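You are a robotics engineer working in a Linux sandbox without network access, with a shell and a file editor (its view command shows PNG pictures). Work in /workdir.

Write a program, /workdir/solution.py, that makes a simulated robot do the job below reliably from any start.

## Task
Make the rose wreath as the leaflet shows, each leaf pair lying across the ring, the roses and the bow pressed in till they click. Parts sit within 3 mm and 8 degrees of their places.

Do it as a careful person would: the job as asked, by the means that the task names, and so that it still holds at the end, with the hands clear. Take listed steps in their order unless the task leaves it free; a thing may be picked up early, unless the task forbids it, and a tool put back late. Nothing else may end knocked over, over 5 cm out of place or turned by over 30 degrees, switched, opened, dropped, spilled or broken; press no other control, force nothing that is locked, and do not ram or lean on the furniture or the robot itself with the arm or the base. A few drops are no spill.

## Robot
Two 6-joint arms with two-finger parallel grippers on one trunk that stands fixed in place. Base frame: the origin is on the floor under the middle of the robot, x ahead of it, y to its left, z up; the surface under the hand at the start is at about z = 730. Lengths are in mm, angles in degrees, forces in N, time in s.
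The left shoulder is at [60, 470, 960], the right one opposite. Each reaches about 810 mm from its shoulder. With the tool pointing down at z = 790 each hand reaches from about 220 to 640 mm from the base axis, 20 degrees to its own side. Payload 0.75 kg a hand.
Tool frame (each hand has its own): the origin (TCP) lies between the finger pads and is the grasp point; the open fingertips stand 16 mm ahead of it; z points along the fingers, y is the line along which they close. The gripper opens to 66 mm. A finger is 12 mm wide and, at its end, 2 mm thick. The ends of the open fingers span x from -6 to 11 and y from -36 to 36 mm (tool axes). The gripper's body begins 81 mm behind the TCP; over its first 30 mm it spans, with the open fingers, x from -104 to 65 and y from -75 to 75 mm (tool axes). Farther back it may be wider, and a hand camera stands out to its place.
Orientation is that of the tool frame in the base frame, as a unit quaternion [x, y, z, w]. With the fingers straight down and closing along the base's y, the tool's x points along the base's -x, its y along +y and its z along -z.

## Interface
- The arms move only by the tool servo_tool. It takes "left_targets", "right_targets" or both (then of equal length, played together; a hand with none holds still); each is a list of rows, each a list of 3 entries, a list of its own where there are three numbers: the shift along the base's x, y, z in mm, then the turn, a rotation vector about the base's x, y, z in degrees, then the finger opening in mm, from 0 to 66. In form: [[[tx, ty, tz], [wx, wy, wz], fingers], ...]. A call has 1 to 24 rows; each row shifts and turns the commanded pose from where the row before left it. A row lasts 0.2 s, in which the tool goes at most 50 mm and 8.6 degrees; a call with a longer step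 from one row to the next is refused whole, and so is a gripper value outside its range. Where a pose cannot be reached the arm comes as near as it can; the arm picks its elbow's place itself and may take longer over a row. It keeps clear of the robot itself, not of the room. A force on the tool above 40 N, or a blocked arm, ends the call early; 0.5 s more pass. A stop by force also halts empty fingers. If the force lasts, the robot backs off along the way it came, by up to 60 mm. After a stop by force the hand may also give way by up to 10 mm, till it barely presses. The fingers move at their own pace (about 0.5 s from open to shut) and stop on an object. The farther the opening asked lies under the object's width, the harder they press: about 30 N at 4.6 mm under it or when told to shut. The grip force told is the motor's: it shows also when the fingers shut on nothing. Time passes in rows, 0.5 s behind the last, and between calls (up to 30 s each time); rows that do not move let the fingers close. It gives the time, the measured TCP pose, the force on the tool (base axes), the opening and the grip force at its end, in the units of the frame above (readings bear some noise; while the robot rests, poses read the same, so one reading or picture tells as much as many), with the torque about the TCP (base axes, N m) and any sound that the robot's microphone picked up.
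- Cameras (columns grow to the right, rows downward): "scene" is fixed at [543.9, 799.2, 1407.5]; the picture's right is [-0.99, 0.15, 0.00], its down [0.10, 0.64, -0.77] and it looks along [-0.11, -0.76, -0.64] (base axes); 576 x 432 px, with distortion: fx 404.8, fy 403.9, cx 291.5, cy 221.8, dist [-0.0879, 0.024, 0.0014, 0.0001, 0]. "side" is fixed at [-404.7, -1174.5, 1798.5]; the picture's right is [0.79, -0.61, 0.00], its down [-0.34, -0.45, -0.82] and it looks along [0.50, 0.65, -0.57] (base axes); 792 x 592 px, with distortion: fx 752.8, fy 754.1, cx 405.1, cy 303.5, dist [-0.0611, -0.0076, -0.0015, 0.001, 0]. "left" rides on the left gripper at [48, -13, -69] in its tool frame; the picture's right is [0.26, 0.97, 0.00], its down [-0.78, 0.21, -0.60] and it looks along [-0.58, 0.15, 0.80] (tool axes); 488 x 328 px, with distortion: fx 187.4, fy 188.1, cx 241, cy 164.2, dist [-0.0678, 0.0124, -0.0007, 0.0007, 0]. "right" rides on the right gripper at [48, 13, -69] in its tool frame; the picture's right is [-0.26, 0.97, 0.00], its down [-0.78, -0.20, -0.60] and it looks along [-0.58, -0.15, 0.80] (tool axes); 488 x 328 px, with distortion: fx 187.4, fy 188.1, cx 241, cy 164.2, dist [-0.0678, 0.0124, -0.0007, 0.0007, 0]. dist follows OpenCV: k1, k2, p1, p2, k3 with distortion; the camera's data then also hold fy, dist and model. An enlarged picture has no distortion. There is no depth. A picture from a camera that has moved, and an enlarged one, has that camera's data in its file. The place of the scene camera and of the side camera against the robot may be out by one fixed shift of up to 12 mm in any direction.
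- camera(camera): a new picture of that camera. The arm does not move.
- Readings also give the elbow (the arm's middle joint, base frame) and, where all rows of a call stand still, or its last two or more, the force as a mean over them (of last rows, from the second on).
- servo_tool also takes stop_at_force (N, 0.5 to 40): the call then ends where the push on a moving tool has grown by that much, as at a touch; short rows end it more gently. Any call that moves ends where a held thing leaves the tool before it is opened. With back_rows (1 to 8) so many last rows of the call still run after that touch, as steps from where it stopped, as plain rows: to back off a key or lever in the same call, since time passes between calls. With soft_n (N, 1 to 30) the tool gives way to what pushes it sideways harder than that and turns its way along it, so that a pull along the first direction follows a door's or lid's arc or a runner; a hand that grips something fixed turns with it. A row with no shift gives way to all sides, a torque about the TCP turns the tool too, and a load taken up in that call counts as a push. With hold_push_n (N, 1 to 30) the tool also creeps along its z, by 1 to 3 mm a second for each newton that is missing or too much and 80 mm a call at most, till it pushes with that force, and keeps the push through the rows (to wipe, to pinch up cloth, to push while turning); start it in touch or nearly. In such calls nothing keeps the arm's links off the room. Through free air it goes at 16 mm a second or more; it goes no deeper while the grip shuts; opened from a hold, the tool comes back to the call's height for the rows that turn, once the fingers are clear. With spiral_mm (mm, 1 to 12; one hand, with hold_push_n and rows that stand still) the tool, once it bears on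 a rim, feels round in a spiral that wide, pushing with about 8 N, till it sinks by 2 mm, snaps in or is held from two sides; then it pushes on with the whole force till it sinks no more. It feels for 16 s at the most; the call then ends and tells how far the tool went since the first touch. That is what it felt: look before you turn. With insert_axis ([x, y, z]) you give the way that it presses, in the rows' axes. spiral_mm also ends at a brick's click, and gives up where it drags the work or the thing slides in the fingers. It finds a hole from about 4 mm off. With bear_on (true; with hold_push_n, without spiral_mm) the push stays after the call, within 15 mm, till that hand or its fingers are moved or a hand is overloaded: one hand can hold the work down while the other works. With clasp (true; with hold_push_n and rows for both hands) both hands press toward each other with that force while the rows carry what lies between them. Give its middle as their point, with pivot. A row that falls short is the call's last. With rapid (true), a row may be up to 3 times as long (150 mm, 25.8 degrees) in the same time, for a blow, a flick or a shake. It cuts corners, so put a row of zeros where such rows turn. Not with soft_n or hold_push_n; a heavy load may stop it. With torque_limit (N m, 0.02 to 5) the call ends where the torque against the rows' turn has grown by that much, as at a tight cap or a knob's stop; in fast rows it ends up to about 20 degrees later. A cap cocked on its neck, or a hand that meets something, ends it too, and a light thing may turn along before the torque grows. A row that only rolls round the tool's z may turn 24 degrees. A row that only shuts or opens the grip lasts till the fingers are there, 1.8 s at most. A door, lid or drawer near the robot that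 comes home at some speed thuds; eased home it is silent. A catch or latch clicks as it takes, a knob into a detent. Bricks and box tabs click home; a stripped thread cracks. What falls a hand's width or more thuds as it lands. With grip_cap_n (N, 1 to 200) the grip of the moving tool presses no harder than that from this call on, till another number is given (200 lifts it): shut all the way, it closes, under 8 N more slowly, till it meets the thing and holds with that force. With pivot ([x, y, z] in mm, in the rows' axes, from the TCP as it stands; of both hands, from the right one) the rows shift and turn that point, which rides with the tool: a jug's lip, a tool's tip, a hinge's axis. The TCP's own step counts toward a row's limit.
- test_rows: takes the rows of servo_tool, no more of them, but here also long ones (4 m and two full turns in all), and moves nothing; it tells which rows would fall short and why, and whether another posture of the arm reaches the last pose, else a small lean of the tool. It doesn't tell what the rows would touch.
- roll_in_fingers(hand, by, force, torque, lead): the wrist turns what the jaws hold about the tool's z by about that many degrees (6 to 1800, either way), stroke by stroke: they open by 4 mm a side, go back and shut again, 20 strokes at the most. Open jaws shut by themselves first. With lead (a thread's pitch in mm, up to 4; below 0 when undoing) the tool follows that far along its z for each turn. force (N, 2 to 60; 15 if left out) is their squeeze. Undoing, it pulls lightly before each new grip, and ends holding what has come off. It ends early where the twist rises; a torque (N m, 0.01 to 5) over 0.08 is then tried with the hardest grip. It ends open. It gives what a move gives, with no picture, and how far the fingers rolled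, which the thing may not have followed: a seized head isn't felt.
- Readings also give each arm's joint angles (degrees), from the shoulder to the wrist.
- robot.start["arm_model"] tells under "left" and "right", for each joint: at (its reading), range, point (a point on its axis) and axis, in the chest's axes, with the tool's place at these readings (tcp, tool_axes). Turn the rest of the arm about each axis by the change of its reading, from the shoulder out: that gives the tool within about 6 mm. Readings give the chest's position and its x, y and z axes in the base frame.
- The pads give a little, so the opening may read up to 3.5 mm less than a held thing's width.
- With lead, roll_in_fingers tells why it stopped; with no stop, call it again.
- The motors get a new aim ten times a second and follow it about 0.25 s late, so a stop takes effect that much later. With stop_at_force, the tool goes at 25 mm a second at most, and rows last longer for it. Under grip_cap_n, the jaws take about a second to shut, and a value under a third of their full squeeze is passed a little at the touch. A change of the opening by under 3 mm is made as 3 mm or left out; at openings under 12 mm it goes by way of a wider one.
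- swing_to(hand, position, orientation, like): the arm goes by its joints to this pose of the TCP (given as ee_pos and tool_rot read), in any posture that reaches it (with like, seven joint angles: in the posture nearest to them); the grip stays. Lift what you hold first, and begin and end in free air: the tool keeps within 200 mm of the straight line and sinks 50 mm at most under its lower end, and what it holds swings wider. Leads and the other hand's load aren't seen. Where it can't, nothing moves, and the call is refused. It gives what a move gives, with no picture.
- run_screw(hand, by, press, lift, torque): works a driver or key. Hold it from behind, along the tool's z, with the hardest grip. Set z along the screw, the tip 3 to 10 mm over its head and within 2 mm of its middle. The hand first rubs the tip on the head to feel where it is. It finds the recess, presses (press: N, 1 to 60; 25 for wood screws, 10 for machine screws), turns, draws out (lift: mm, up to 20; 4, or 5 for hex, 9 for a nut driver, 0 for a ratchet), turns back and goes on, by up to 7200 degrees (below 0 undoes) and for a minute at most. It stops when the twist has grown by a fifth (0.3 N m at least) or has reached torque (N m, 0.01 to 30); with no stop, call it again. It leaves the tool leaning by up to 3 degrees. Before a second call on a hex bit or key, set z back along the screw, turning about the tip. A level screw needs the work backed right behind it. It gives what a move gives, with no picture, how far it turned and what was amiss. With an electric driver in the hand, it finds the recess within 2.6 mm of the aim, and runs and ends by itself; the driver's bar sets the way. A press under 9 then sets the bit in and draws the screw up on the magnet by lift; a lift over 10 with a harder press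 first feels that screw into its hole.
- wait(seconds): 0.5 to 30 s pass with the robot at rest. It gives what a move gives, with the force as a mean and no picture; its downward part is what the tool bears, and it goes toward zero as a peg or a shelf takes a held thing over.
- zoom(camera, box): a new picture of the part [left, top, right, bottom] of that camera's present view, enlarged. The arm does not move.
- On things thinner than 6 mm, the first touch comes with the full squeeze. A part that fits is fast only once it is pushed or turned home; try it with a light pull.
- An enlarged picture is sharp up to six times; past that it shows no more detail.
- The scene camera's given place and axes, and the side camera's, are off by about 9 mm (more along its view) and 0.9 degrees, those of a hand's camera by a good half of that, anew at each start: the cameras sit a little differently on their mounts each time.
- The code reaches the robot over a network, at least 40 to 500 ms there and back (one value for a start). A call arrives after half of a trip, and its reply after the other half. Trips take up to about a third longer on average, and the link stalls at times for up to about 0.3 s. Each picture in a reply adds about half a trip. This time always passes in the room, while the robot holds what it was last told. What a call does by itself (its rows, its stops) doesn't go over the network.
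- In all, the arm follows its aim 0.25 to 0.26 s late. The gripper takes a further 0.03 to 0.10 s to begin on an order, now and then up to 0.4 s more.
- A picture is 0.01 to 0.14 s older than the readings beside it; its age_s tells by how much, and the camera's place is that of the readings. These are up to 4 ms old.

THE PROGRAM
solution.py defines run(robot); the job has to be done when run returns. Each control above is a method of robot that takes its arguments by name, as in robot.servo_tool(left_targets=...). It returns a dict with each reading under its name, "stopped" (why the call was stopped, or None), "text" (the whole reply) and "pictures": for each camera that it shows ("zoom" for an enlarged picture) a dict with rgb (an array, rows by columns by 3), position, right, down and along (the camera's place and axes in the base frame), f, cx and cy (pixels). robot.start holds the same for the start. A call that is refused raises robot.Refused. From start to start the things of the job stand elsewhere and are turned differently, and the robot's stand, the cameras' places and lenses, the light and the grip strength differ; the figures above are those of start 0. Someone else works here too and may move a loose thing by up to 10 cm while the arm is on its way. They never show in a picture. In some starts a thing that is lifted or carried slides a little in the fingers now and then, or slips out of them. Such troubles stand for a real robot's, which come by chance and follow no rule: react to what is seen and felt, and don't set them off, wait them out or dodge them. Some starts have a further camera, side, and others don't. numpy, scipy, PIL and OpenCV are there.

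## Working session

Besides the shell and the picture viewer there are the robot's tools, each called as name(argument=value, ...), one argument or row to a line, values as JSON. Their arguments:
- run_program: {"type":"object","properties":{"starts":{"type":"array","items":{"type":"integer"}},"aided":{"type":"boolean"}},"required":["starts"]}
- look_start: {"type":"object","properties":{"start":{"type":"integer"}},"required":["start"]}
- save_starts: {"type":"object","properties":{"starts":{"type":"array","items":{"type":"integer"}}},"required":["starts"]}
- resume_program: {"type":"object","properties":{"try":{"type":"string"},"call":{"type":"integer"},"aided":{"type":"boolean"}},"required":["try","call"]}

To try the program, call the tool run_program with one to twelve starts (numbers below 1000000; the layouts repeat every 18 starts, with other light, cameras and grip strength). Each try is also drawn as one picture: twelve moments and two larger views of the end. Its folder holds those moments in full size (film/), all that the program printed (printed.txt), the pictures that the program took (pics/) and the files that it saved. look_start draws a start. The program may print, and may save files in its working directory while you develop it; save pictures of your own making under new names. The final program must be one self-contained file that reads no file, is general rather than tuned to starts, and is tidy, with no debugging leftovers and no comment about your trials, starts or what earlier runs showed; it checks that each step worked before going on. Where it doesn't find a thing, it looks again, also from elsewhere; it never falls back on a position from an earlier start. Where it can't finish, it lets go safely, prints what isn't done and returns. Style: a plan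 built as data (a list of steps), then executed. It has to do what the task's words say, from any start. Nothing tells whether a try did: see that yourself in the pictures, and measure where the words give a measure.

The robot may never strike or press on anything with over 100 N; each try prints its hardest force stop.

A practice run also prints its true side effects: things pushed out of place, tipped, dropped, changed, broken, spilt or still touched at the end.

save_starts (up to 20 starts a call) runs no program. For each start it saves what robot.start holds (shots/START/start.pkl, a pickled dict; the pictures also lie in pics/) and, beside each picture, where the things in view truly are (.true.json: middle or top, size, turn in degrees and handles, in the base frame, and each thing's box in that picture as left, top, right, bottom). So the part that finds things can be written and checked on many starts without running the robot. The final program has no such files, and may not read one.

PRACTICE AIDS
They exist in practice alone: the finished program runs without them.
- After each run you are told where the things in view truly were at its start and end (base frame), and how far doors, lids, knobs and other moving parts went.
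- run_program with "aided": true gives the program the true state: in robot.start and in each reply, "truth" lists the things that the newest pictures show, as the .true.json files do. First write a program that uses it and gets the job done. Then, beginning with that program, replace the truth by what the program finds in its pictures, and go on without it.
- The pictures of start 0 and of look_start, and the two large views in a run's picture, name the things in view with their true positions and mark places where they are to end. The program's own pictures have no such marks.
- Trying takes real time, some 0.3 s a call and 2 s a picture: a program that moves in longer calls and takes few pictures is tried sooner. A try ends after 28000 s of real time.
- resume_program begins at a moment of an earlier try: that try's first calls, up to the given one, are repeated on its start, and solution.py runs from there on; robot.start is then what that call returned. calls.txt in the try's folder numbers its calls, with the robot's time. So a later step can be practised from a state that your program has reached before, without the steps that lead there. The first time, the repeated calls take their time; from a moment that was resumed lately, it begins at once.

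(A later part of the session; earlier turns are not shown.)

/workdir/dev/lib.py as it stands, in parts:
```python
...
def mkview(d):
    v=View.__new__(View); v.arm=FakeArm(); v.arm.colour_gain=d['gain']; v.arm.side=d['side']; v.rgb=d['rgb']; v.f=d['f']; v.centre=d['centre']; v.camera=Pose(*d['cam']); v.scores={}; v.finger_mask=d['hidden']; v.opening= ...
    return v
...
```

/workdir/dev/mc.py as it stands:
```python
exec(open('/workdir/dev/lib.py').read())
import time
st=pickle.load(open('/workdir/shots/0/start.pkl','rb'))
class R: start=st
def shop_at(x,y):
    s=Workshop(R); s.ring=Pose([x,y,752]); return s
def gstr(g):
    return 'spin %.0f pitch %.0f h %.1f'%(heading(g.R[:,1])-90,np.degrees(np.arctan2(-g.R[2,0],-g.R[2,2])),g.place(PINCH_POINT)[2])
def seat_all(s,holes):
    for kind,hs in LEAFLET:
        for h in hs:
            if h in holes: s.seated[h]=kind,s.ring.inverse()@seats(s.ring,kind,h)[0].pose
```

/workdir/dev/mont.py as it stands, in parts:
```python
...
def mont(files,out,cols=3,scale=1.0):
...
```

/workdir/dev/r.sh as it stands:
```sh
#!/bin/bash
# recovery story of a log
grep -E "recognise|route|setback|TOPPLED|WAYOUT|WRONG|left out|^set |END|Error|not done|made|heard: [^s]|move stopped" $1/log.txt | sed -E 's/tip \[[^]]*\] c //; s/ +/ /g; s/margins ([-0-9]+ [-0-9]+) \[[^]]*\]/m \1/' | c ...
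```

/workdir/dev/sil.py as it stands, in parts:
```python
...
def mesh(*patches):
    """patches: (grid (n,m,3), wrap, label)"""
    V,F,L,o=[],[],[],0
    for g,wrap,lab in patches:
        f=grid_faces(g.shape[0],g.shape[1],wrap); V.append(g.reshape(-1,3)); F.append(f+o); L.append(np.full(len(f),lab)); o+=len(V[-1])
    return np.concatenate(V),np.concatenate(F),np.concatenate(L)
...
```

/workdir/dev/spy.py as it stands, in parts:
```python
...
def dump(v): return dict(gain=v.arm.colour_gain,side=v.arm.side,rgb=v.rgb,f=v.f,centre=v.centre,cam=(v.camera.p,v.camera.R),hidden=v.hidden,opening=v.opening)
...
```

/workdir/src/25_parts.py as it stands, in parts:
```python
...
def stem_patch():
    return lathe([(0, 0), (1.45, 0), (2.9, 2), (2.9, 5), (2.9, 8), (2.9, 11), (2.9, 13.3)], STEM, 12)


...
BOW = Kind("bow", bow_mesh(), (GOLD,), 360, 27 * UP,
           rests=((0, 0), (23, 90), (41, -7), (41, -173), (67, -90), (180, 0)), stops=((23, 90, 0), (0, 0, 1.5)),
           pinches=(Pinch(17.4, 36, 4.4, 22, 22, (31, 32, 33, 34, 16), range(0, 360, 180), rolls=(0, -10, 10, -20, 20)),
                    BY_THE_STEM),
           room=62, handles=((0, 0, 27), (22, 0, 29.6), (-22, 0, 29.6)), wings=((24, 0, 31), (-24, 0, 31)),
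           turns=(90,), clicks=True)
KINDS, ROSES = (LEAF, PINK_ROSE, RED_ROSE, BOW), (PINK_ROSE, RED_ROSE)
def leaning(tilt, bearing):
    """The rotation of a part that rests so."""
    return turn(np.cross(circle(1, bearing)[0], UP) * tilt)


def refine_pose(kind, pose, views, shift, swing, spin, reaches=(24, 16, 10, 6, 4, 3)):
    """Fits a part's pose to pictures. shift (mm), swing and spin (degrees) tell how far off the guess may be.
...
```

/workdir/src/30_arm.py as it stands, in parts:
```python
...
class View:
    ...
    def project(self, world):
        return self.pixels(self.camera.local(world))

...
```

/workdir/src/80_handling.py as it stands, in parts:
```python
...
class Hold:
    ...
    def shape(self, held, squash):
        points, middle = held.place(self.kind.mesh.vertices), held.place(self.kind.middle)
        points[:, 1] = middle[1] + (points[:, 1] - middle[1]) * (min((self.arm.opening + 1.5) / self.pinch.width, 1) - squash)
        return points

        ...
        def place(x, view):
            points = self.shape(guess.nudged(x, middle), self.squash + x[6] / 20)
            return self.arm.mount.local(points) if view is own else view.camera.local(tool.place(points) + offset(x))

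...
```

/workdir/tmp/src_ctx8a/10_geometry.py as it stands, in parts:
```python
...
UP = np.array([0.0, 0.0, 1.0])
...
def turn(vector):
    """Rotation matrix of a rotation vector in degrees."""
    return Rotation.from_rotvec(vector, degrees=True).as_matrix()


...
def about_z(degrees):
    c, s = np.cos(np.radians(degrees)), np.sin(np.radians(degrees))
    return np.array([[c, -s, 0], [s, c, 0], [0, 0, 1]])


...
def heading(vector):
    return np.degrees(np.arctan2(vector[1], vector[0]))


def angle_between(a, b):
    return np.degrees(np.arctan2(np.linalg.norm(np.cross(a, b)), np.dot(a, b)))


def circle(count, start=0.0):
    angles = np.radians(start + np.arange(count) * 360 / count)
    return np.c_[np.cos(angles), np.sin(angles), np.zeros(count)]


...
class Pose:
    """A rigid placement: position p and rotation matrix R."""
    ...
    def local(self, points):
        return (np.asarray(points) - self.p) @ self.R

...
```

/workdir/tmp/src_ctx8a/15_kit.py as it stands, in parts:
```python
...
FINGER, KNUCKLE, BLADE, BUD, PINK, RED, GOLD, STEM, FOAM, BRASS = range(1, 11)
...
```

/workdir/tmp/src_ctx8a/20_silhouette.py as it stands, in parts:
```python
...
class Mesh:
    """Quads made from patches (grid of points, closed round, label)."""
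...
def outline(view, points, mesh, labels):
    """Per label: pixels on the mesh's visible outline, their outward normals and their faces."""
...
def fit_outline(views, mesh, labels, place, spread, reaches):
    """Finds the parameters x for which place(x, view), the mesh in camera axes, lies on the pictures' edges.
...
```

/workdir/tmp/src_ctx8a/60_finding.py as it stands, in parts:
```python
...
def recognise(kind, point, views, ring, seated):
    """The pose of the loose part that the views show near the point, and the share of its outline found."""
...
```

```bash
cd /workdir; cat dev/mont.py; grep -n -A6 '#1960 route' runs/036_start3/log.txt | cut -c1-200; grep -n -A4 '#1943 route' runs/036_start14/log.txt | cut -c1-200; ls runs/036_start3 | grep -E 'o(19|18|17|16)[0-9][0-9]' | tr '\n' ' '; ls runs/036_start14 | grep -E 'o(19|18)[0-9][0-9]' | tr '\n' ' '
```

```text
import sys,cv2,numpy as np
def mont(files,out,cols=3,scale=1.0):
    ims=[]
    for f in files:
        im=cv2.imread(f) if isinstance(f,str) else f
        if scale!=1: im=cv2.resize(im,None,fx=scale,fy=scale,interpolation=cv2.INTER_AREA if scale<1 else cv2.INTER_CUBIC)
        im=im.copy()
        if isinstance(f,str): cv2.putText(im,f.split('/')[-1][:-4],(3,14),0,0.5,(0,255,255),1)
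        ims.append(im)
    h=max(i.shape[0] for i in ims); w=max(i.shape[1] for i in ims)
    rows=(len(ims)+cols-1)//cols
    M=np.zeros((rows*h,cols*w,3),np.uint8)
    for k,im in enumerate(ims):
        M[k//cols*h:k//cols*h+im.shape[0],k%cols*w:k%cols*w+im.shape[1]]=im
    cv2.imwrite(out,M)
if __name__=='__main__':
    mont(sys.argv[4:],sys.argv[1],int(sys.argv[2]),float(sys.argv[3]))
644:  #1960 route 8.25 right hole None spin 57 pitch 51 h 18.0 roll 0 picklean 0 margins 33 34 [ 316.1 -153.3  752.4] tilt 85 w 36 TOPPLE SNATCH -0.1 at [ 1.  -0.7 18. ] cva 6
645-  #1963 settle 3.0 calls 1 [0.4 0.7 0.3]
646-  #1964 refine 0.41 d [ 1.5  0.2 -2.5] tip [ 319.3 -152.8  741.7] c [ 316.9 -136.9  756.9] yaw 0.7 tilt 84.1 TRUE ribb [ 316.  -136.5  760. ] yaw -1.0 tilt 85
647-  setback: the bow is no longer where it was seen
648-  #1976 track [0. 0. 0.] 0.0
649-  #1991 survey []
650-  #2003 survey [('pink', [705.0, -375.0], 4.46), ('bow', [317.0, -131.0], 0.37)]
665:  #1943 route 9.72 left hole None spin 90 pitch 64 h 28.0 roll 0 picklean 15 margins 24 16 [367.2 -75.7 738.9] tilt 36 w 49 TOPPLE SNATCH 4.4 at [-3.4 -5.4 28. ] cva -58
666-  #1948 settle 3.0 calls 2 [-0.7  0.2 -1. ]
667-  #1949 refine 0.40 d [-0.9 -0.1  1.2] tip [575.4 343.3 741.8] c [574.8 355.8 760.1] yaw 1.0 tilt 72.3 TRUE ribb [575.4 355.2 759. ] yaw 0.0 tilt 71
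668-  setback: the bow is no longer where it was seen
669-  #1961 track [0. 0. 0.] 0.0
o1613_rec.jpg o1648_ref.jpg o1666_rec.jpg o1670_ref.jpg o1717_rec.jpg o1765_ref.jpg o1816_ref.jpg o1865_ref.jpg o1885_rec.jpg o1889_ref.jpg o1909_rec.jpg o1913_ref.jpg o1960_rec.jpg o1964_ref.jpg o1807_rec.jpg o1812_ref.jpg o1834_rec.jpg o1866_rec.jpg o1871_ref.jpg o1943_rec.jpg o1949_ref.jpg o1982_rec.jpg o1987_ref.jpg 
```

```bash
cd /workdir; python3 - <<'E'
import sys; sys.path.insert(0,'dev')
import cv2, numpy as np
from mont import mont
a=cv2.imread('runs/036_start3/o1960_rec.jpg'); b=cv2.imread('runs/036_start14/o1943_rec.jpg')
w=a.shape[1]//2
mont([a[:,:w],a[:,w:],cv2.imread('runs/036_start3/o1964_ref.jpg'),b[:,:w],b[:,w:],cv2.imread('runs/036_start14/o1949_ref.jpg')],'tmp/m.png',3,1.0)
E
```

```text
(no output)
```

View /workdir/tmp/m.png

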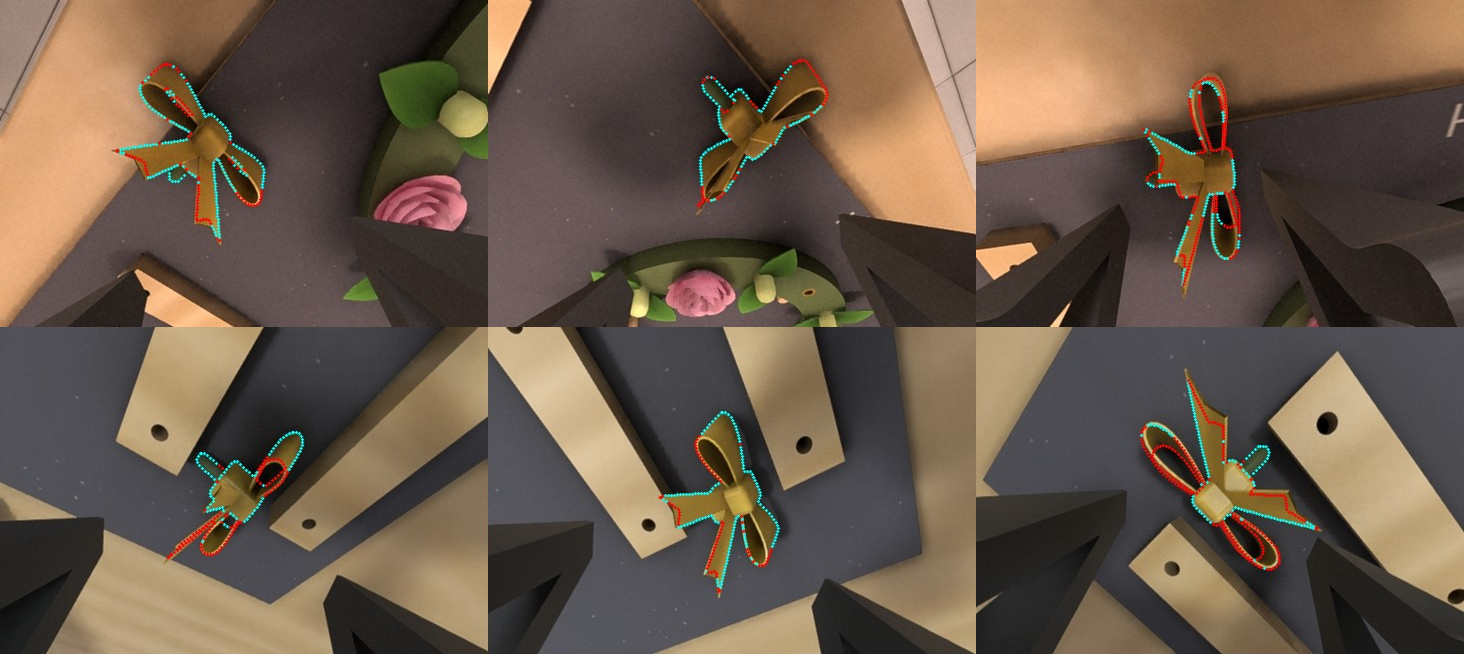

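```bash
cd /workdir; cat > tmp/b1.py <<'E'
import sys; sys.path.insert(0,'dev')
from lib import *
out=[]
for d in sorted(glob.glob('runs/03[0-6]_start*')):
    try: recs=pickle.load(open(d+'/recs.pkl','rb'))
    except Exception: continue
    seen=[]
    for r in recs:
        if r['kind']!='bow': continue
        t=[t for t in r['truth'] if t['name']=='ribbon bow']
        if not t: continue
        t=t[0]; c=np.array(t['centre'])+r['off']
        if c[2]>770 or np.linalg.norm((c-r['point'])[:2])>35: continue
        if sum(np.linalg.norm(c-s)<2 for s in seen)>=2: continue
        seen.append(c)
        views=[mkview(v) for v in r['views']]; ring=Pose(*r['ring'])
        K={k.name:k for k in KINDS}; seated=[(K[k],Pose(p,R)) for k,p,R in r['seated']]
        pose,f=recognise(BOW,r['point'],views,ring,seated)
        if pose is None: continue
        up=pose.R[2]
        ok=abs(pose.tilt-t['tilt'])<4
        print(d[5:],r['n'],'%.2f tilt %.0f bearing %.0f true tilt %s z %.0f tipz %.1f low %.1f'%(f,pose.tilt,heading(up),t['tilt'],c[2],pose.p[2],pose.place(BOW.mesh.vertices)[:,2].min()),'' if ok else 'BAD',flush=True)
        out.append(dict(d=d,r=r,p=pose.p,R=pose.R,ok=ok,tilt=t['tilt'],f=f))
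pickle.dump(out,open('tmp/bows.pkl','wb'))
E
time python3 tmp/b1.py
```

```text
033_start18 949 0.82 tilt 23 bearing 91 true tilt 22 z 747 tipz 735.6 low 735.1 
033_start21 810 0.78 tilt 0 bearing -54 true tilt 0 z 756 tipz 739.2 low 739.2 
033_start26 826 0.85 tilt 22 bearing 90 true tilt 22 z 747 tipz 737.2 low 736.6 
033_start27 906 0.87 tilt 21 bearing 90 true tilt 22 z 747 tipz 737.3 low 736.8 
033_start29 938 0.73 tilt 1 bearing 79 true tilt 1 z 753 tipz 735.9 low 735.9 
033_start31 781 0.84 tilt 1 bearing 137 true tilt 1 z 753 tipz 736.7 low 736.7 
033_start32 845 0.90 tilt 22 bearing 89 true tilt 22 z 747 tipz 736.6 low 736.1 
033_start34 776 0.83 tilt 22 bearing 88 true tilt 22 z 747 tipz 737.2 low 736.6 
033_start35 985 0.86 tilt 1 bearing 164 true tilt 1 z 753 tipz 736.5 low 736.5 
034_start0 577 0.79 tilt 23 bearing 91 true tilt 22 z 747 tipz 735.7 low 735.1 
034_start1 591 0.82 tilt 24 bearing 100 true tilt 24 z 747 tipz 737.1 low 734.7 
034_start2 572 0.84 tilt 22 bearing 90 true tilt 22 z 747 tipz 736.1 low 735.6 
034_start4 600 0.82 tilt 22 bearing 90 true tilt 22 z 747 tipz 737.6 low 737.0 
034_start6 547 0.86 tilt 22 bearing 88 true tilt 22 z 747 tipz 736.9 low 736.4 
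035_start0 535 0.79 tilt 23 bearing 91 true tilt 22 z 747 tipz 735.7 low 735.2 
035_start1 532 0.81 tilt 24 bearing 100 true tilt 24 z 747 tipz 736.7 low 734.1 
035_start2 524 0.86 tilt 22 bearing 90 true tilt 22 z 747 tipz 736.4 low 735.9 
035_start4 732 0.77 tilt 22 bearing 90 true tilt 22 z 747 tipz 737.5 low 737.0 
035_start6 576 0.88 tilt 22 bearing 89 true tilt 22 z 747 tipz 737.0 low 736.4 
036_start0 1705 0.88 tilt 40 bearing -173 true tilt 41 z 751 tipz 736.2 low 735.3 
036_start0 1767 0.55 tilt 72 bearing -89 true tilt 71 z 753 tipz 732.1 low 727.4 
036_start0 1822 0.58 tilt 71 bearing -89 true tilt 71 z 753 tipz 730.9 low 726.4 
036_start0 1880 0.64 tilt 79 bearing -90 true tilt 80 z 756 tipz 737.2 low 728.7 
036_start0 1906 0.53 tilt 62 bearing -97 true tilt 62 z 753 tipz 731.8 low 728.9 
036_start0 1983 0.54 tilt 62 bearing -85 true tilt 62 z 753 tipz 730.1 low 728.6 
036_start0 2005 0.44 tilt 83 bearing -86 true tilt 85 z 760 tipz 742.3 low 729.5 
036_start0 2086 0.27 tilt 76 bearing -108 true tilt 85 z 760 tipz 745.8 low 730.2 BAD
036_start0 2355 0.61 tilt 85 bearing -96 true tilt 85 z 760 tipz 744.0 low 729.4 
036_start11 1853 0.79 tilt 41 bearing -173 true tilt 41 z 751 tipz 737.3 low 736.4 
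036_start11 1899 0.84 tilt 180 bearing -101 true tilt 180 z 753 tipz 771.8 low 736.9 
036_start11 1951 0.84 tilt 180 bearing -110 true tilt 180 z 753 tipz 772.0 low 737.1 
036_start11 2005 0.83 tilt 180 bearing -103 true tilt 180 z 753 tipz 771.6 low 736.7 
036_start11 2054 0.89 tilt 180 bearing -91 true tilt 180 z 753 tipz 771.2 low 736.3 
036_start14 1669 0.80 tilt 41 bearing -173 true tilt 41 z 751 tipz 738.0 low 737.0 
036_start14 1717 0.85 tilt 22 bearing 90 true tilt 22 z 747 tipz 736.8 low 736.2 
036_start14 1807 0.66 tilt 71 bearing -90 true tilt 71 z 759 tipz 740.4 low 736.0 
036_start14 1866 0.63 tilt 71 bearing -90 true tilt 71 z 759 tipz 740.2 low 736.1 
036_start14 1943 0.63 tilt 71 bearing -90 true tilt 71 z 759 tipz 740.1 low 735.8 
036_start2 1750 0.87 tilt 22 bearing 91 true tilt 22 z 747 tipz 736.7 low 736.2 
036_start2 1798 0.90 tilt 22 bearing 90 true tilt 22 z 747 tipz 736.6 low 736.1 
036_start2 1843 0.73 tilt 41 bearing -174 true tilt 41 z 751 tipz 737.5 low 736.4 
036_start2 1898 0.70 tilt 41 bearing -172 true tilt 41 z 751 tipz 737.0 low 736.0 
036_start3 1497 0.75 tilt 0 bearing 37 true tilt 0 z 756 tipz 739.6 low 739.6 
036_start3 1542 0.78 tilt 72 bearing -90 true tilt 71 z 759 tipz 740.8 low 736.3 
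036_start3 1589 0.83 tilt 180 bearing 57 true tilt 180 z 753 tipz 771.8 low 736.9 
036_start3 1643 0.71 tilt 71 bearing -90 true tilt 71 z 759 tipz 740.0 low 736.0 
036_start3 1666 0.53 tilt 85 bearing -84 true tilt 85 z 760 tipz 745.2 low 730.2 
036_start3 1717 0.26 tilt 77 bearing -81 true tilt 85 z 760 tipz 739.6 low 727.9 BAD
036_start3 1885 0.63 tilt 85 bearing -95 true tilt 85 z 760 tipz 744.3 low 730.1 
036_start3 1909 0.67 tilt 85 bearing -84 true tilt 85 z 760 tipz 744.2 low 729.6 
036_start3 1960 0.69 tilt 85 bearing -85 true tilt 85 z 760 tipz 744.6 low 730.2 
036_start9 1671 0.81 tilt 41 bearing -172 true tilt 41 z 751 tipz 737.6 low 736.5 
036_start9 1717 0.88 tilt 22 bearing 89 true tilt 22 z 747 tipz 736.7 low 736.2 
036_start9 1767 0.69 tilt 43 bearing -173 true tilt 43 z 752 tipz 739.1 low 736.6 
036_start9 1817 0.80 tilt 23 bearing 96 true tilt 23 z 763 tipz 752.6 low 751.5 
real	1m11.307s
user	1m10.766s
sys	0m2.862s
```

```bash
cd /workdir; cat > tmp/b2.py <<'E'
import sys; sys.path.insert(0,'dev')
from lib import *
B=pickle.load(open('tmp/bows.pkl','rb'))
ims=[]
for d,n in (('036_start3',1542),('036_start3',1589),('036_start3',1643),('036_start11',1899),('033_start32',845),('036_start14',1807)):
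    b=[b for b in B if b['d'].endswith(d) and b['r']['n']==n][0]; pose=Pose(b['p'],b['R'])
    for v in b['r']['views']:
        v=mkview(v); c=v.project(pose.place(BOW.middle)).astype(int); h=115
        big=cv2.resize(np.ascontiguousarray(v.rgb[...,::-1]),None,fx=1.6,fy=1.6,interpolation=cv2.INTER_CUBIC)
        big=cv2.convertScaleAbs(big,alpha=1.4)
        for lab,at,nn,f in outline(v,v.camera.local(pose.place(BOW.mesh.vertices)),BOW.mesh,(GOLD,STEM)):
            for a in at[::2]: cv2.circle(big,tuple(np.round(((a+.5)*1.6-.5)*16).astype(int)),10,(255,0,255),-1,cv2.LINE_AA,4)
        big=np.pad(big,((200,200),(200,200),(0,0))); c=(c*1.6+200).astype(int); h=180
        ims.append(big[c[1]-h:c[1]+h,c[0]-h:c[0]+h])
mont(ims,'tmp/m.png',4)
E
python3 tmp/b2.py
```

```text
(no output)
```

View /workdir/tmp/m.png

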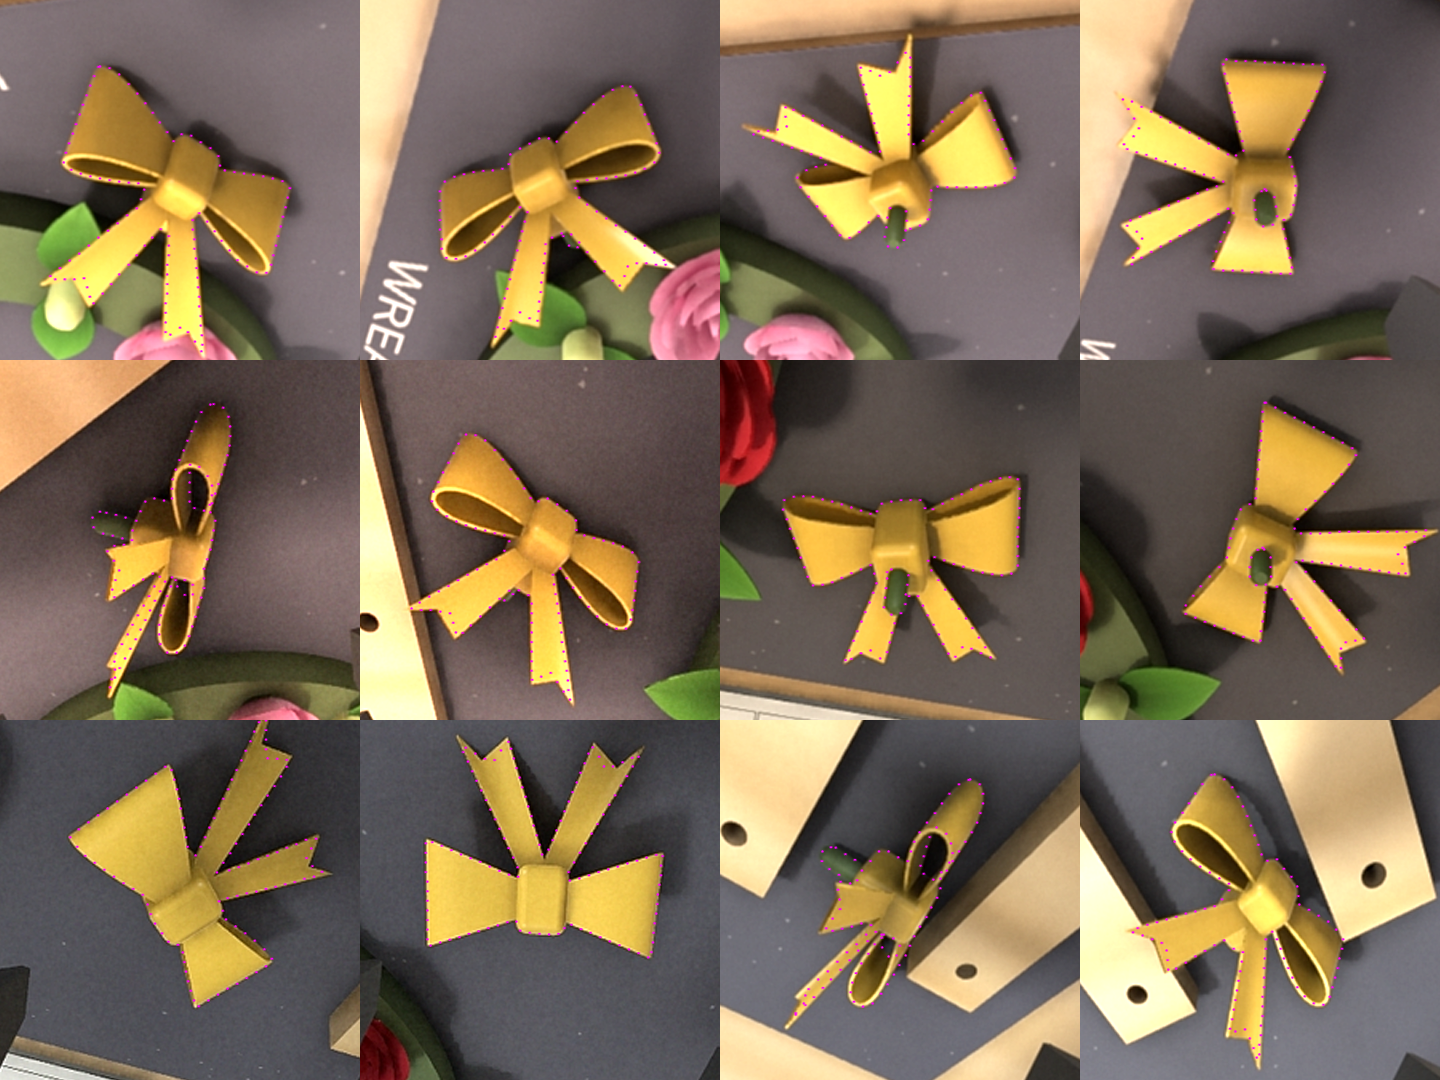

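```bash
cd /workdir; cat > tmp/b3.py <<'E'
import sys; sys.path.insert(0,'dev')
from lib import *
import dataclasses
B=[b for b in pickle.load(open('tmp/bows.pkl','rb')) if b['ok']]
B=[b for b in B if b['tilt']>50]+[b for b in B if b['tilt']<=50][::2]
names='L0 Lw0 Lw1 Lz Lh Lh0 Lp th tl0 tl1 tl2 tl3 tl4 tw0 tw1 tz ts tb ta tx ty'.split()
p0=np.array([28.4,4.35,9.65,29.6,8.05,0.26,1.27,0.9,0.97,0.93,0.88,0.98,1.1,3.5,2.85,25.6,8.2,1,25.2,1.9,6])
sp=np.array([1,1,1,1,1,.1,.2,.3,.05,.05,.05,.05,.05,1,1,1,2,3,2,1,.01])
def mesh(p):
    L0,Lw0,Lw1,Lz,Lh,Lh0,Lp,th,*tl,tw0,tw1,tz,ts,tb,ta,tx,ty=p
    square = circle(24) / ((np.abs(circle(24)) ** 8).sum(1) ** 0.125)[:, None]
    knot = np.array([square * [6.9 - inset, 8.7 - inset * (1.26 if inset > 3 else 1), 0] + z * UP for z, inset in (
        (13.6, 4), (13.6, 1.5), (14.05, 0.45), (15.1, 0), (19, 0), (24, 0), (29, 0), (33.4, 0), (34.45, 0.45),
        (34.9, 1.5), (34.9, 4), (34.9, 6.9))])
    t, across = np.linspace(0, np.pi, 23)[:, None], np.linspace(-1, 1, 5)
    out = np.abs(np.sin(t)); ac=np.r_[across,1,-1]; wall=th*np.r_[np.zeros(5),1,1]
    loop = np.stack([4 + (L0-wall) * out, ac * (Lw0 + Lw1 * out), Lz + np.cos(t) * (Lh*(Lh0 + out ** Lp)-1.25*wall)], -1)
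    t = np.linspace(0, 1, 10)[:, None] * tl
    tail = np.stack([across * (tw0 + tw1 * t), -37 * t, tz - ts * t + tb*t * (1 - t)], -1) @ about_z(ta).T + [tx, -ty, 0]
    return Mesh(stem_patch(), (knot, True, GOLD), *[(patch * [side, 1, 1], patch is loop, GOLD) for patch in (loop, tail) for side in (1, -1)])
for b in B: b['views']=[mkview(v) for v in b['r']['views']]; b['pose']=Pose(b['p'],b['R'])
p=p0.copy()
for it in range(4):
    K=dataclasses.replace(BOW,mesh=mesh(p)); fs=[]
    for b in B:
        b['pose'],f=refine_pose(K,b['pose'],b['views'],3,3,3,(6,4,3)); fs.append(f)
        for v in b['views']: v.pose=b['pose']
    fs=np.array(fs); T=np.array([b['tilt'] for b in B])
    print(it,'found low %.3f side %.3f (min %.2f) up %.3f'%(fs[T<50].mean(),fs[(T>50)&(T<100)].mean(),fs[(T>50)&(T<100)].min(),fs[T>100].mean()),dict(zip(names,p.round(2).tolist())),flush=True)
    cache={}
    def place(x,v):
        k=x.tobytes()
        if k not in cache: cache[k]=mesh(p+x*sp).vertices
        return v.camera.local(v.pose.place(cache[k]))
    x,_=fit_outline([v for b in B for v in b['views']],K.mesh,(GOLD,STEM),place,np.ones(len(p)),(10,6,4) if it<2 else (6,4,3))
    p=p+x*sp
print(dict(zip(names,p.round(2).tolist())))
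E
time python3 tmp/b3.py
```

```text
0 found low 0.814 side 0.627 (min 0.44) up 0.843 {'L0': 28.4, 'Lw0': 4.35, 'Lw1': 9.65, 'Lz': 29.6, 'Lh': 8.05, 'Lh0': 0.26, 'Lp': 1.27, 'th': 0.9, 'tl0': 0.97, 'tl1': 0.93, 'tl2': 0.88, 'tl3': 0.98, 'tl4': 1.1, 'tw0': 3.5, 'tw1': 2.85, 'tz': 25.6, 'ts': 8.2, 'tb': 1.0, 'ta': 25.2, 'tx': 1.9, 'ty': 6.0}
1 found low 0.829 side 0.665 (min 0.48) up 0.863 {'L0': 28.41, 'Lw0': 4.73, 'Lw1': 9.13, 'Lz': 29.64, 'Lh': 7.87, 'Lh0': 0.24, 'Lp': 1.22, 'th': 1.89, 'tl0': 0.97, 'tl1': 1.01, 'tl2': 0.93, 'tl3': 0.99, 'tl4': 1.13, 'tw0': 3.73, 'tw1': 2.71, 'tz': 25.93, 'ts': 8.59, 'tb': -0.08, 'ta': 25.06, 'tx': 1.98, 'ty': 6.0}
2 found low 0.819 side 0.682 (min 0.49) up 0.856 {'L0': 28.42, 'Lw0': 4.85, 'Lw1': 8.94, 'Lz': 29.7, 'Lh': 7.95, 'Lh0': 0.23, 'Lp': 1.23, 'th': 3.08, 'tl0': 0.96, 'tl1': 1.02, 'tl2': 0.92, 'tl3': 0.99, 'tl4': 1.14, 'tw0': 3.72, 'tw1': 2.73, 'tz': 26.04, 'ts': 8.71, 'tb': -0.36, 'ta': 25.09, 'tx': 1.95, 'ty': 6.0}
3 found low 0.806 side 0.688 (min 0.50) up 0.842 {'L0': 28.41, 'Lw0': 4.8, 'Lw1': 8.95, 'Lz': 29.74, 'Lh': 7.95, 'Lh0': 0.23, 'Lp': 1.23, 'th': 4.29, 'tl0': 0.96, 'tl1': 1.02, 'tl2': 0.92, 'tl3': 0.99, 'tl4': 1.15, 'tw0': 3.7, 'tw1': 2.76, 'tz': 26.09, 'ts': 8.79, 'tb': -0.44, 'ta': 25.07, 'tx': 1.95, 'ty': 6.0}
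{'L0': 28.4, 'Lw0': 4.6, 'Lw1': 9.12, 'Lz': 29.75, 'Lh': 7.53, 'Lh0': 0.3, 'Lp': 1.33, 'th': 4.98, 'tl0': 0.95, 'tl1': 1.03, 'tl2': 0.92, 'tl3': 1.0, 'tl4': 1.14, 'tw0': 3.69, 'tw1': 2.78, 'tz': 26.11, 'ts': 8.83, 'tb': -0.42, 'ta': 25.07, 'tx': 1.94, 'ty': 6.0}
real	0m10.539s
user	0m12.012s
sys	0m0.878s
```

```bash
cd /workdir; grep -h -B1 'no longer where it was seen' runs/03[0-6]*/log.txt runs/02[5-9]*/log.txt | grep refine | sed -E 's/tip \[[^]]*\] //; s/ +/ /g' | sort -k3,3n | cut -c1-150 | awk '{print}' | tail -45
cat > tmp/b4.py <<'E'
import sys; sys.path.insert(0,'dev')
from lib import *
from scipy.spatial import ConvexHull
V=BOW.mesh.vertices; H=V[ConvexHull(V).vertices]
def land(up,com):
    for _ in range(400):
        c=up+0.012*circle(12)@turn(np.cross(UP,up)/max(np.linalg.norm(np.cross(UP,up)),1e-9)*angle_between(UP,up)).T
        c/=np.linalg.norm(c,axis=1)[:,None]; c=np.vstack([up,c])
        h=((com-H)@c.T).max(0); i=np.argmin(h)
        if i==0: break
        up=c[i]
    return up
for com in ([0,-2,25],[0,-3,27]):
    print(com); print('     ',' '.join('%4d'%b for b in range(-90,91,15)))
    for t in range(0,181,10):
        print('%4d '%t,' '.join('%4.0f'%angle_between(land(leaning(t+.1,b+.1)[2],np.array(com)),UP) for b in range(-90,91,15)))
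E
python3 tmp/b4.py
```

```text
 #180 refine 0.00 d [0. 0. 0.] c [ 498.8 -263.9 752.3] yaw 82.5 tilt 0.3 TRUE leaf [ 418.4 -254.3 747. ] yaw 66.0 tilt 53
 #451 refine 0.00 d [0. 0. 0.] c [395. -14.7 752.2] yaw 60.0 tilt 0.2 TRUE leaf [406.1 -69.3 748. ] yaw -85.0 tilt 123
 #551 refine 0.00 d [0. 0. 0.] c [578. 316.3 755.3] yaw 19.8 tilt 0.7 TRUE pink [524. 240.6 748. ] yaw 45.0 tilt 57
 #591 refine 0.00 d [0. 0. 0.] c [ 379.8 -446.4 747. ] yaw 63.2 tilt 0.8 TRUE leaf [ 313.2 -437.3 739. ] yaw 70.0 tilt 65
 #663 refine 0.00 d [0. 0. 0.] c [575.1 168.2 756.9] yaw 72.5 tilt 0.6 TRUE pink [553. 251.3 754. ] yaw 92.0 tilt 166
 #571 refine 0.01 d [ 1.4 -1.6 0.1] c [ 432.6 -488. 747.1] yaw 64.9 tilt 1.2 TRUE leaf [ 415.1 -553.5 739. ] yaw -108.0 tilt 65
 #790 refine 0.15 d [4.3 2.4 6.9] c [357.1 461.8 756.6] yaw 40.1 tilt 0.3 TRUE pink [351.8 526.9 743. ] yaw -69.0 tilt 57
 #2064 refine 0.36 d [ 0.8 0.3 -1.9] c [ 316.4 -136.9 757.3] yaw 0.7 tilt 84.2 TRUE ribb [ 316. -136.5 760. ] yaw -1.0 tilt 85
 #1765 refine 0.38 d [ 1.2 0.1 -1.8] c [ 312.8 -138.4 756.9] yaw 3.6 tilt 84.3 TRUE ribb [ 312. -138.5 760. ] yaw 2.0 tilt 85
 #1670 refine 0.39 d [ 1.6 0.5 -2.3] c [ 313. -138.1 757.4] yaw 3.6 tilt 84.3 TRUE ribb [ 312. -138.5 760. ] yaw 2.0 tilt 85
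 #1816 refine 0.39 d [-0.2 0.3 -0.4] c [ 311.6 -138.4 759.1] yaw 4.3 tilt 84.5 TRUE ribb [ 312. -138.5 760. ] yaw 2.0 tilt 85
 #1987 refine 0.39 d [-0.7 -0.4 1.3] c [575. 355.6 759.9] yaw 0.7 tilt 72.0 TRUE ribb [575.4 355.2 759. ] yaw 0.0 tilt 71
 #2013 refine 0.39 d [ 0.8 0.1 -1.4] c [ 316.4 -137.1 757.4] yaw 0.9 tilt 84.1 TRUE ribb [ 316. -136.5 760. ] yaw -1.0 tilt 85
 #2064 refine 0.39 d [-0.9 -0.3 0.9] c [574.8 355.7 759.3] yaw 1.1 tilt 72.4 TRUE ribb [575.4 355.2 759. ] yaw 0.0 tilt 71
 #2085 refine 0.39 d [ 2.3 0.8 -2.6] c [330.8 160.3 748.1] yaw 179.9 tilt 42.1 TRUE ribb [328. 160.3 751. ] yaw -179.0 tilt 41
 #2172 refine 0.39 d [-1.2 -0.3 1.6] c [ 309.6 -132.7 759.7] yaw 2.5 tilt 84.6 TRUE ribb [ 310.4 -132.7 760. ] yaw 0.0 tilt 85
 #2180 refine 0.39 d [-0.9 -0.2 1.3] c [574.6 355.6 760.2] yaw 1.1 tilt 71.9 TRUE ribb [575.4 355.2 759. ] yaw 0.0 tilt 71
 #2439 refine 0.39 d [ 2.3 0.7 -2.6] c [333.8 159.1 748.4] yaw -178.7 tilt 42.0 TRUE ribb [331. 159.3 751. ] yaw -178.0 tilt 41
 #1871 refine 0.40 d [-0.8 -0.2 1.2] c [574.6 355.6 760.1] yaw 1.1 tilt 71.7 TRUE ribb [575.4 355.2 759. ] yaw 0.0 tilt 71
 #1949 refine 0.40 d [-0.9 -0.1 1.2] c [574.8 355.8 760.1] yaw 1.0 tilt 72.3 TRUE ribb [575.4 355.2 759. ] yaw 0.0 tilt 71
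 #2219 refine 0.40 d [-0.7 0. 0.8] c [575. 356. 759.2] yaw 1.0 tilt 72.2 TRUE ribb [575.4 355.2 759. ] yaw 0.0 tilt 71
 #1913 refine 0.41 d [ 1. 0.2 -1.6] c [ 316.6 -136.9 757.2] yaw 0.9 tilt 84.1 TRUE ribb [ 316. -136.5 760. ] yaw -1.0 tilt 85
 #1964 refine 0.41 d [ 1.5 0.2 -2.5] c [ 316.9 -136.9 756.9] yaw 0.7 tilt 84.1 TRUE ribb [ 316. -136.5 760. ] yaw -1.0 tilt 85
 #2164 refine 0.41 d [ 0.2 -0.3 -1.1] c [ 316.2 -137.1 757.5] yaw 0.9 tilt 84.6 TRUE ribb [ 316. -136.5 760. ] yaw -1.0 tilt 85
 #2103 refine 0.42 d [-0.9 -0.1 0.8] c [574.4 355.7 760. ] yaw 1.2 tilt 72.0 TRUE ribb [575.4 355.2 759. ] yaw 0.0 tilt 71
 #2113 refine 0.42 d [ 1.6 0.2 -2.4] c [ 317.1 -137. 756.7] yaw 0.9 tilt 84.0 TRUE ribb [ 316. -136.5 760. ] yaw -1.0 tilt 85
 #2359 refine 0.42 d [ 0.8 -0.1 -1.7] c [ 308.4 -108.7 757.5] yaw 177.7 tilt 85.3 TRUE ribb [ 307.4 -108.7 760. ] yaw 178.0 tilt 85
 #2000 refine 0.43 d [ 2.2 0.9 -3.3] c [334.5 156.1 747.2] yaw -178.7 tilt 41.6 TRUE ribb [332. 156.3 751. ] yaw -177.0 tilt 41
 #2668 refine 0.43 d [-1.8 -2.3 -3.5] c [338.2 160.6 755.1] yaw -179.6 tilt 70.0 TRUE ribb [339. 162.3 759. ] yaw -180.0 tilt 71
 #1289 refine 0.44 d [ 0.1 0.2 -0.4] c [392.6 56.8 768.7] yaw 120.7 tilt 52.5 TRUE pink [391.4 56.3 770. ] yaw 92.0 tilt 55
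 #2312 refine 0.44 d [ 1.8 1. -2.5] c [332.8 145.6 748. ] yaw -176.7 tilt 42.5 TRUE ribb [331. 145.3 751. ] yaw -176.0 tilt 41
[0, -2, 25]
       -90  -75  -60  -45  -30  -15    0   15   30   45   60   75   90
   0    23   23   23   23   23   23   23   23   23   23   23   23   23
  10    67   67   67   41   41   41   41   41   21   23   23   23   23
  20    68   67   67   67   41   41   41   41   40   21   23   23   23
  30    67   67   67   67   40   41   41   41   41   21   23   23   23
  40    67   67   67   67   40   41   41   41   41   41   23   23   23
  50    67   67   67   67   39   41   41   41   41   41   23   23   23
  60    67   67   67   67   40   41   41   40   41   41   23   23   23
  70    67   67   67   67   40   41   41   41   41   40   23   23   23
  80    67   67   67   67   40   41   41   41   41   40  180  180  180
  90    67   67   67   67   67   41   41   41  180  180  180  180  180
 100    67   67   67   67  180  180  180  180  180  180  180  180  180
 110    67   67   67  180  180  180  180  180  180  180  180  180  180
 120   180  180  180  180  180  180  180  180  180  180  180  180  180
 130   180  180  180  180  180  180  180  180  180  180  180  180  180
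 140   180  180  180  180  180  180  180  180  180  180  180  180  180
 150   180  180  180  180  180  180  180  180  180  180  180  180  180
 160   180  180  180  180  180  180  180  180  180  180  180  180  180
 170   180  180  180  180  180  180  180  180  180  180  180  180  180
 180   180  180  180  180  180  180  180  180  180  180  180  180  180
[0, -3, 27]
       -90  -75  -60  -45  -30  -15    0   15   30   45   60   75   90
   0    23   23   23   23   23   23   23   23   23   23   23   23   23
  10    67   67   41   41   41   41   41   20   21   23   23   23   23
  20    68   67   67   40   41   41   41   41   41   21   23   23   23
  30    67   67   67   67   40   41   41   41   41   21   23   23   23
  40    67   67   67   67   40   41   40   41   41   41   23   23   23
  50    67   67   67   67   39   41   41   41   41   41   23   23   23
  60    67   67   67   67   40   41   41   40   41   41   23   23   23
  70    67   67   67   67   40   41   41   41   41   40   23   23   23
  80    67   67   67   67   40   41   41   41   41  180  180  180  180
  90    67   67   67   67   67   41   41   41  180  180  180  180  180
 100    67   67   67   67  180  180  180  180  180  180  180  180  180
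 110   180  180  180  180  180  180  180  180  180  180  180  180  180
 120   180  180  180  180  180  180  180  180  180  180  180  180  180
 130   180  180  180  180  180  180  180  180  180  180  180  180  180
 140   180  180  180  180  180  180  180  180  180  180  180  180  180
 150   180  180  180  180  180  180  180  180  180  180  180  180  180
 160   180  180  180  180  180  180  180  180  180  180  180  180  180
 170   180  180  180  180  180  180  180  180  180  180  180  180  180
 180   180  180  180  180  180  180  180  180  180  180  180  180  180
```

```bash
cd /workdir; cat tmp/t1.py; echo; echo ==== 13; dev/r.sh runs/036_start13 150 | awk '/set leaf pair 7/{f=1} f' | head -60
```

```text
exec(open('/workdir/dev/mc.py').read())
for k in KINDS: print(k.name,[sum(g.pinch is p for g in grasps(k)) for p in k.pinches],k.crown)
for xy in ((519,-50),(469,-100),(519,100),(419,100)):
  s=shop_at(*xy)
  for kind,holes,pre in ((LEAF,(2,),()),(LEAF,(0,),()),(PINK_ROSE,(1,),(0,2,4,6,8,10,12)),(PINK_ROSE,(13,),(0,2,4,6,8,10,12)),(RED_ROSE,(11,),(0,1,2,4,5,6,8,9,10,12,13)),(BOW,(7,),(0,1,2,3,4,5,6,8,9,10,11,12,13))):
    s.seated={}; seat_all(s,pre)
    pose=resting(kind,s.ring.place([60,-290,-16] if kind is LEAF else [0,215,-16]),about_z(40)@leaning(*kind.rests[1 if kind is not LEAF else 2]))
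    msg=''
    for stops in range(4):
        t=time.time()
        try: r=s.choose_route(kind,pose,holes,stops)
        except Setback as e: msg+=str(e); break
        msg+=' | %.1f %s %s tilt %.0f (%.0fs)'%(r.cost,r.arm.side[0],gstr(r.grasp.closed),r.place.pose.tilt,time.time()-t)
        if r.place.hole is not None:
            a=s.nearer(r.place.pose.p); msg+=' press %.0f'%(180-pressing_pose(a,s.relief(),r.place.pose.place(kind.crown))[0].tilt); break
        pose=r.place.pose
    print(xy,kind.name[:4],holes,msg)

==== 13
set leaf pair 7 of 7
 #519 recognise 0.95 [ 511.6 -379.6 752.8] yaw 28.5 tilt 0.2 TRUE leaf [ 512.2 -379.4 752. ] yaw 29.0 tilt 0
 #519 route 5.59 right hole 2 spin 0 pitch 48 h 24.5 roll 0 picklean 48 m 12 3 tilt 0 w 13 
 setback: DROPPED on purpose at [-118. 32.]
 #561 recognise 0.91 [329.4 32.1 748.1] yaw 167.9 tilt 46.7 TRUE leaf [329.2 31.6 748. ] yaw -12.0 tilt 47
 #561 route 2.46 left hole 2 spin -105 pitch -29 h 27.5 roll 0 picklean 19 m 15 20 tilt 0 w 13 
 setback: the leaf pair is not in the fingers as it should be
 #580 TOPPLED g 6.4
 #605 recognise 0.81 [ 330. -123.9 744.1] yaw -149.5 tilt 66.9 TRUE leaf [ 329.2 -124.4 745. ] yaw -149.0 tilt 65
 #605 route 4.94 left hole 2 spin -255 pitch -35 h 27.5 roll 0 picklean 34 m 12 17 tilt 0 w 13 
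 setback: the leaf pair is not in the fingers as it should be
 #627 TOPPLED g 6.3
 #653 recognise 0.10 [372.6 -72.5 764.4] yaw 77.2 tilt 63.3 TRUE leaf [376.2 -36.4 755. ] yaw 25.0 tilt 0
 setback: there is no leaf pair where one was expected
 #678 recognise 0.77 [ 417.2 -158.3 744.1] yaw 161.2 tilt 65.4 TRUE leaf [ 417.2 -158.4 745. ] yaw -18.0 tilt 65
 #678 route 9.81 right hole None spin -90 pitch 40 h 27.5 roll 0 picklean 25 m 9 15 tilt 0 w 13 
 #713 recognise 0.95 [465.1 9. 752.4] yaw 100.3 tilt 0.1 TRUE leaf [465.2 8.6 752. ] yaw -80.0 tilt 0
 #713 route 2.28 left hole 2 spin 60 pitch -22 h 28.5 roll 0 picklean 22 m 13 15 tilt 0 w 13 
 setback: the leaf pair is not in the fingers as it should be
 #739 TOPPLED g 6.2
 #778 recognise 0.84 [ 329.4 -120.4 745.4] yaw -146.3 tilt 68.8 TRUE leaf [ 329.2 -120.4 745. ] yaw 34.0 tilt 65
 #778 route 4.46 left hole 2 spin -255 pitch -35 h 27.5 roll 0 picklean 36 m 14 17 tilt 0 w 13 
 setback: the leaf pair is not in the fingers as it should be
 #799 TOPPLED g 6.9
 #839 recognise 0.93 [ 335.5 -122.7 752.9] yaw 164.7 tilt 0.2 TRUE leaf [ 336.2 -123.4 752. ] yaw 164.0 tilt 0
 #839 route 3.17 left hole 2 spin -60 pitch -29 h 27.5 roll 0 picklean 29 m 9 17 tilt 0 w 13 
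 setback: the leaf pair is not in the fingers as it should be
 #861 TOPPLED g 6.9
 #900 recognise 0.84 [ 335.9 -124.8 745.1] yaw -165.5 tilt 68.3 TRUE leaf [ 336.2 -125.4 745. ] yaw 14.0 tilt 65
 #900 route 3.78 left hole 2 spin -90 pitch 35 h 27.5 roll 0 picklean 33 m 12 13 tilt 0 w 13 
 setback: the leaf pair is not in the fingers as it should be
 #920 TOPPLED g 6.3
 #960 recognise 0.92 [ 329.2 -120.7 752.6] yaw 28.9 tilt 1.5 TRUE leaf [ 329.2 -121.4 752. ] yaw -151.0 tilt 0
 #960 route 3.18 left hole 2 spin 75 pitch -29 h 27.5 roll 0 picklean 28 m 10 20 tilt 0 w 13 
 setback: the leaf pair is not in the fingers as it should be
 #981 TOPPLED g 6.4
 #1020 recognise 0.85 [ 329.5 -123.8 745.1] yaw -146.9 tilt 68.4 TRUE leaf [ 329.2 -124.4 745. ] yaw 33.0 tilt 65
 #1020 route 4.51 left hole 2 spin -255 pitch -35 h 27.5 roll 0 picklean 35 m 13 17 tilt 0 w 13 
 setback: the leaf pair is not in the fingers as it should be
 #1041 TOPPLED g 6.3
 #1081 recognise 0.95 [ 332.8 -120.7 752.3] yaw 164.9 tilt 0.1 TRUE leaf [ 333.2 -121.4 752. ] yaw 165.0 tilt 0
 #1081 route 3.08 left hole 2 spin -60 pitch -29 h 27.5 roll 0 picklean 29 m 10 17 tilt 0 w 13 
 setback: the leaf pair is not in the fingers as it should be
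 #1101 TOPPLED g 6.2
 #1140 recognise 0.86 [ 334.7 -125.7 745.4] yaw -153.6 tilt 68.4 TRUE leaf [ 335.2 -126.4 745. ] yaw 26.0 tilt 65
 #1140 route 4.39 left hole 2 spin 75 pitch -29 h 27.5 roll 0 picklean 41 m 13 20 tilt 0 w 13 
 setback: the leaf pair is not in the fingers as it should be
 #1160 TOPPLED g 6.4
 #1200 recognise 0.87 [ 333.3 -122. 745.2] yaw -148.1 tilt 68.6 TRUE leaf [ 333.2 -122.4 745. ] yaw 32.0 tilt 65
 #1200 route 4.55 left hole 2 spin -255 pitch -35 h 27.5 roll 0 picklean 36 m 13 17 tilt 0 w 13 
 setback: the leaf pair is not in the fingers as it should be
 #1220 TOPPLED g 6.9
not done: set leaf pair 7 of 7; check the wreath after the leaf pair; set pink rose 1 of 4; set pink rose 2 of 4; set pink rose 3 of 4; set pink rose 
END calls 1240 robot time 2462.8 real 1398 cpu 101
```

```bash
cd /workdir; sed -n '/#839 route/,/#861/p' runs/036_start13/log.txt | cut -c1-260; sed -n '/#960 route/,/#981/p' runs/036_start13/log.txt | cut -c1-260; head -12 runs/036_start13/log.txt | cut -c1-200; ls runs/036_start13 | grep -E 'o(8[45]|9[67]|7[23])[0-9]_' | tr '\n' ' '
```

```text
  #839 route 3.17 left hole 2 spin -60 pitch -29 h 27.5 roll 0 picklean 29 margins 9 17 [527.6  86.8 739. ] tilt 0 w 13  
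  #843 settle 3.0 calls 1 [ 0.5  1.1 -0.8]
  #844 refine 0.91 d [-0.2  0.1 -0.6] tip [ 335.4 -122.4  735.8] c [ 335.4 -122.6  752.3] yaw 164.5 tilt 0.6 TRUE leaf [ 336.2 -123.4  752. ] yaw 164.0 tilt 0
  #846 settle 2.0 calls 2 [ 0.1 -0.2 -1.8]
  #850 settle 1.5 calls 4 [ 0.  -0.4  1. ]
  #854 sight f 0.00 0.00 0.00 0.00 0.00 0.00 0.00 g 6.9 sq 0.00 dheld [0. 0. 0.] [0. 0. 0.] off [0. 0. 0.] tip [ 336.  -124.6  792.8] c [ 336.  -124.6  809.3] yaw 164.5 tilt 0.2 TRUE leaf [ 337.2 -123.4  808. ] yaw 165.0 tilt 5
  setback: the leaf pair is not in the fingers as it should be
  #861 TOPPLED g 6.9
  #960 route 3.18 left hole 2 spin 75 pitch -29 h 27.5 roll 0 picklean 28 margins 10 20 [527.6  86.8 739. ] tilt 0 w 13  
  #964 settle 3.0 calls 1 [ 1.2  2.2 -0.7]
  #965 refine 0.90 d [-0.7 -0.2 -0.9] tip [ 328.4 -120.8  735.1] c [ 328.6 -120.9  751.6] yaw 28.9 tilt 0.8 TRUE leaf [ 329.2 -121.4  752. ] yaw -151.0 tilt 0
  #968 settle 2.0 calls 3 [-0.5  0.  -1.2]
  #970 settle 1.5 calls 2 [ 0.4 -0.3 -0.3]
  #974 sight f 0.00 0.00 0.00 0.00 0.00 0.00 0.00 g 6.4 sq 0.00 dheld [0. 0. 0.] [0. 0. 0.] off [0. 0. 0.] tip [ 329.6 -122.1  795.4] c [ 329.8 -122.2  811.9] yaw 28.2 tilt 1.0 TRUE leaf [ 331.2 -122.4  811. ] yaw -151.0 tilt 4
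  setback: the leaf pair is not in the fingers as it should be
  #981 TOPPLED g 6.4
clear the view
find the ring
  #10 ring [465.2   8.6 752. ] off [-3.8  8.6  0. ]
calibrate the right arm
calibrate the left arm
set leaf pair 1 of 7
  #78 survey [('leaf', [292.0, -265.0], 0.77), ('leaf', [347.0, -331.0], 1.02), ('leaf', [409.0, -331.0], 1.01), ('leaf', [458.0, -206.0], 1.4), ('leaf', [511.0, -379.0], 1.03), ('leaf', [573.0, -211.
  #84 recognise 0.94 tip [ 469.2 -216.4  739.1] c [ 469.  -216.4  755.6] yaw 90.0 tilt 0.7 TRUE leaf [ 469.2 -216.4  755. ] yaw -90.0 tilt 0
  #84 route 3.55 right hole 0 spin -150 pitch -35 h 25.5 roll 0 picklean 35 margins 22 6 [565.2   8.6 739. ] tilt 0 w 13  
  #87 settle 3.0 calls 1 [-0.4 -2.3 -1.2]
  #88 refine 0.89 d [ 0.2 -0.4 -0.4] tip [ 469.4 -216.7  738.7] c [ 469.2 -216.8  755.2] yaw 89.9 tilt 0.8 TRUE leaf [ 469.2 -216.4  755. ] yaw -90.0 tilt 0
  #91 settle 2.0 calls 3 [-1.2  0.  -0. ]
o727_sight.jpg o732_sight.jpg o844_ref.jpg o854_sight.jpg o965_ref.jpg o974_sight.jpg 
```

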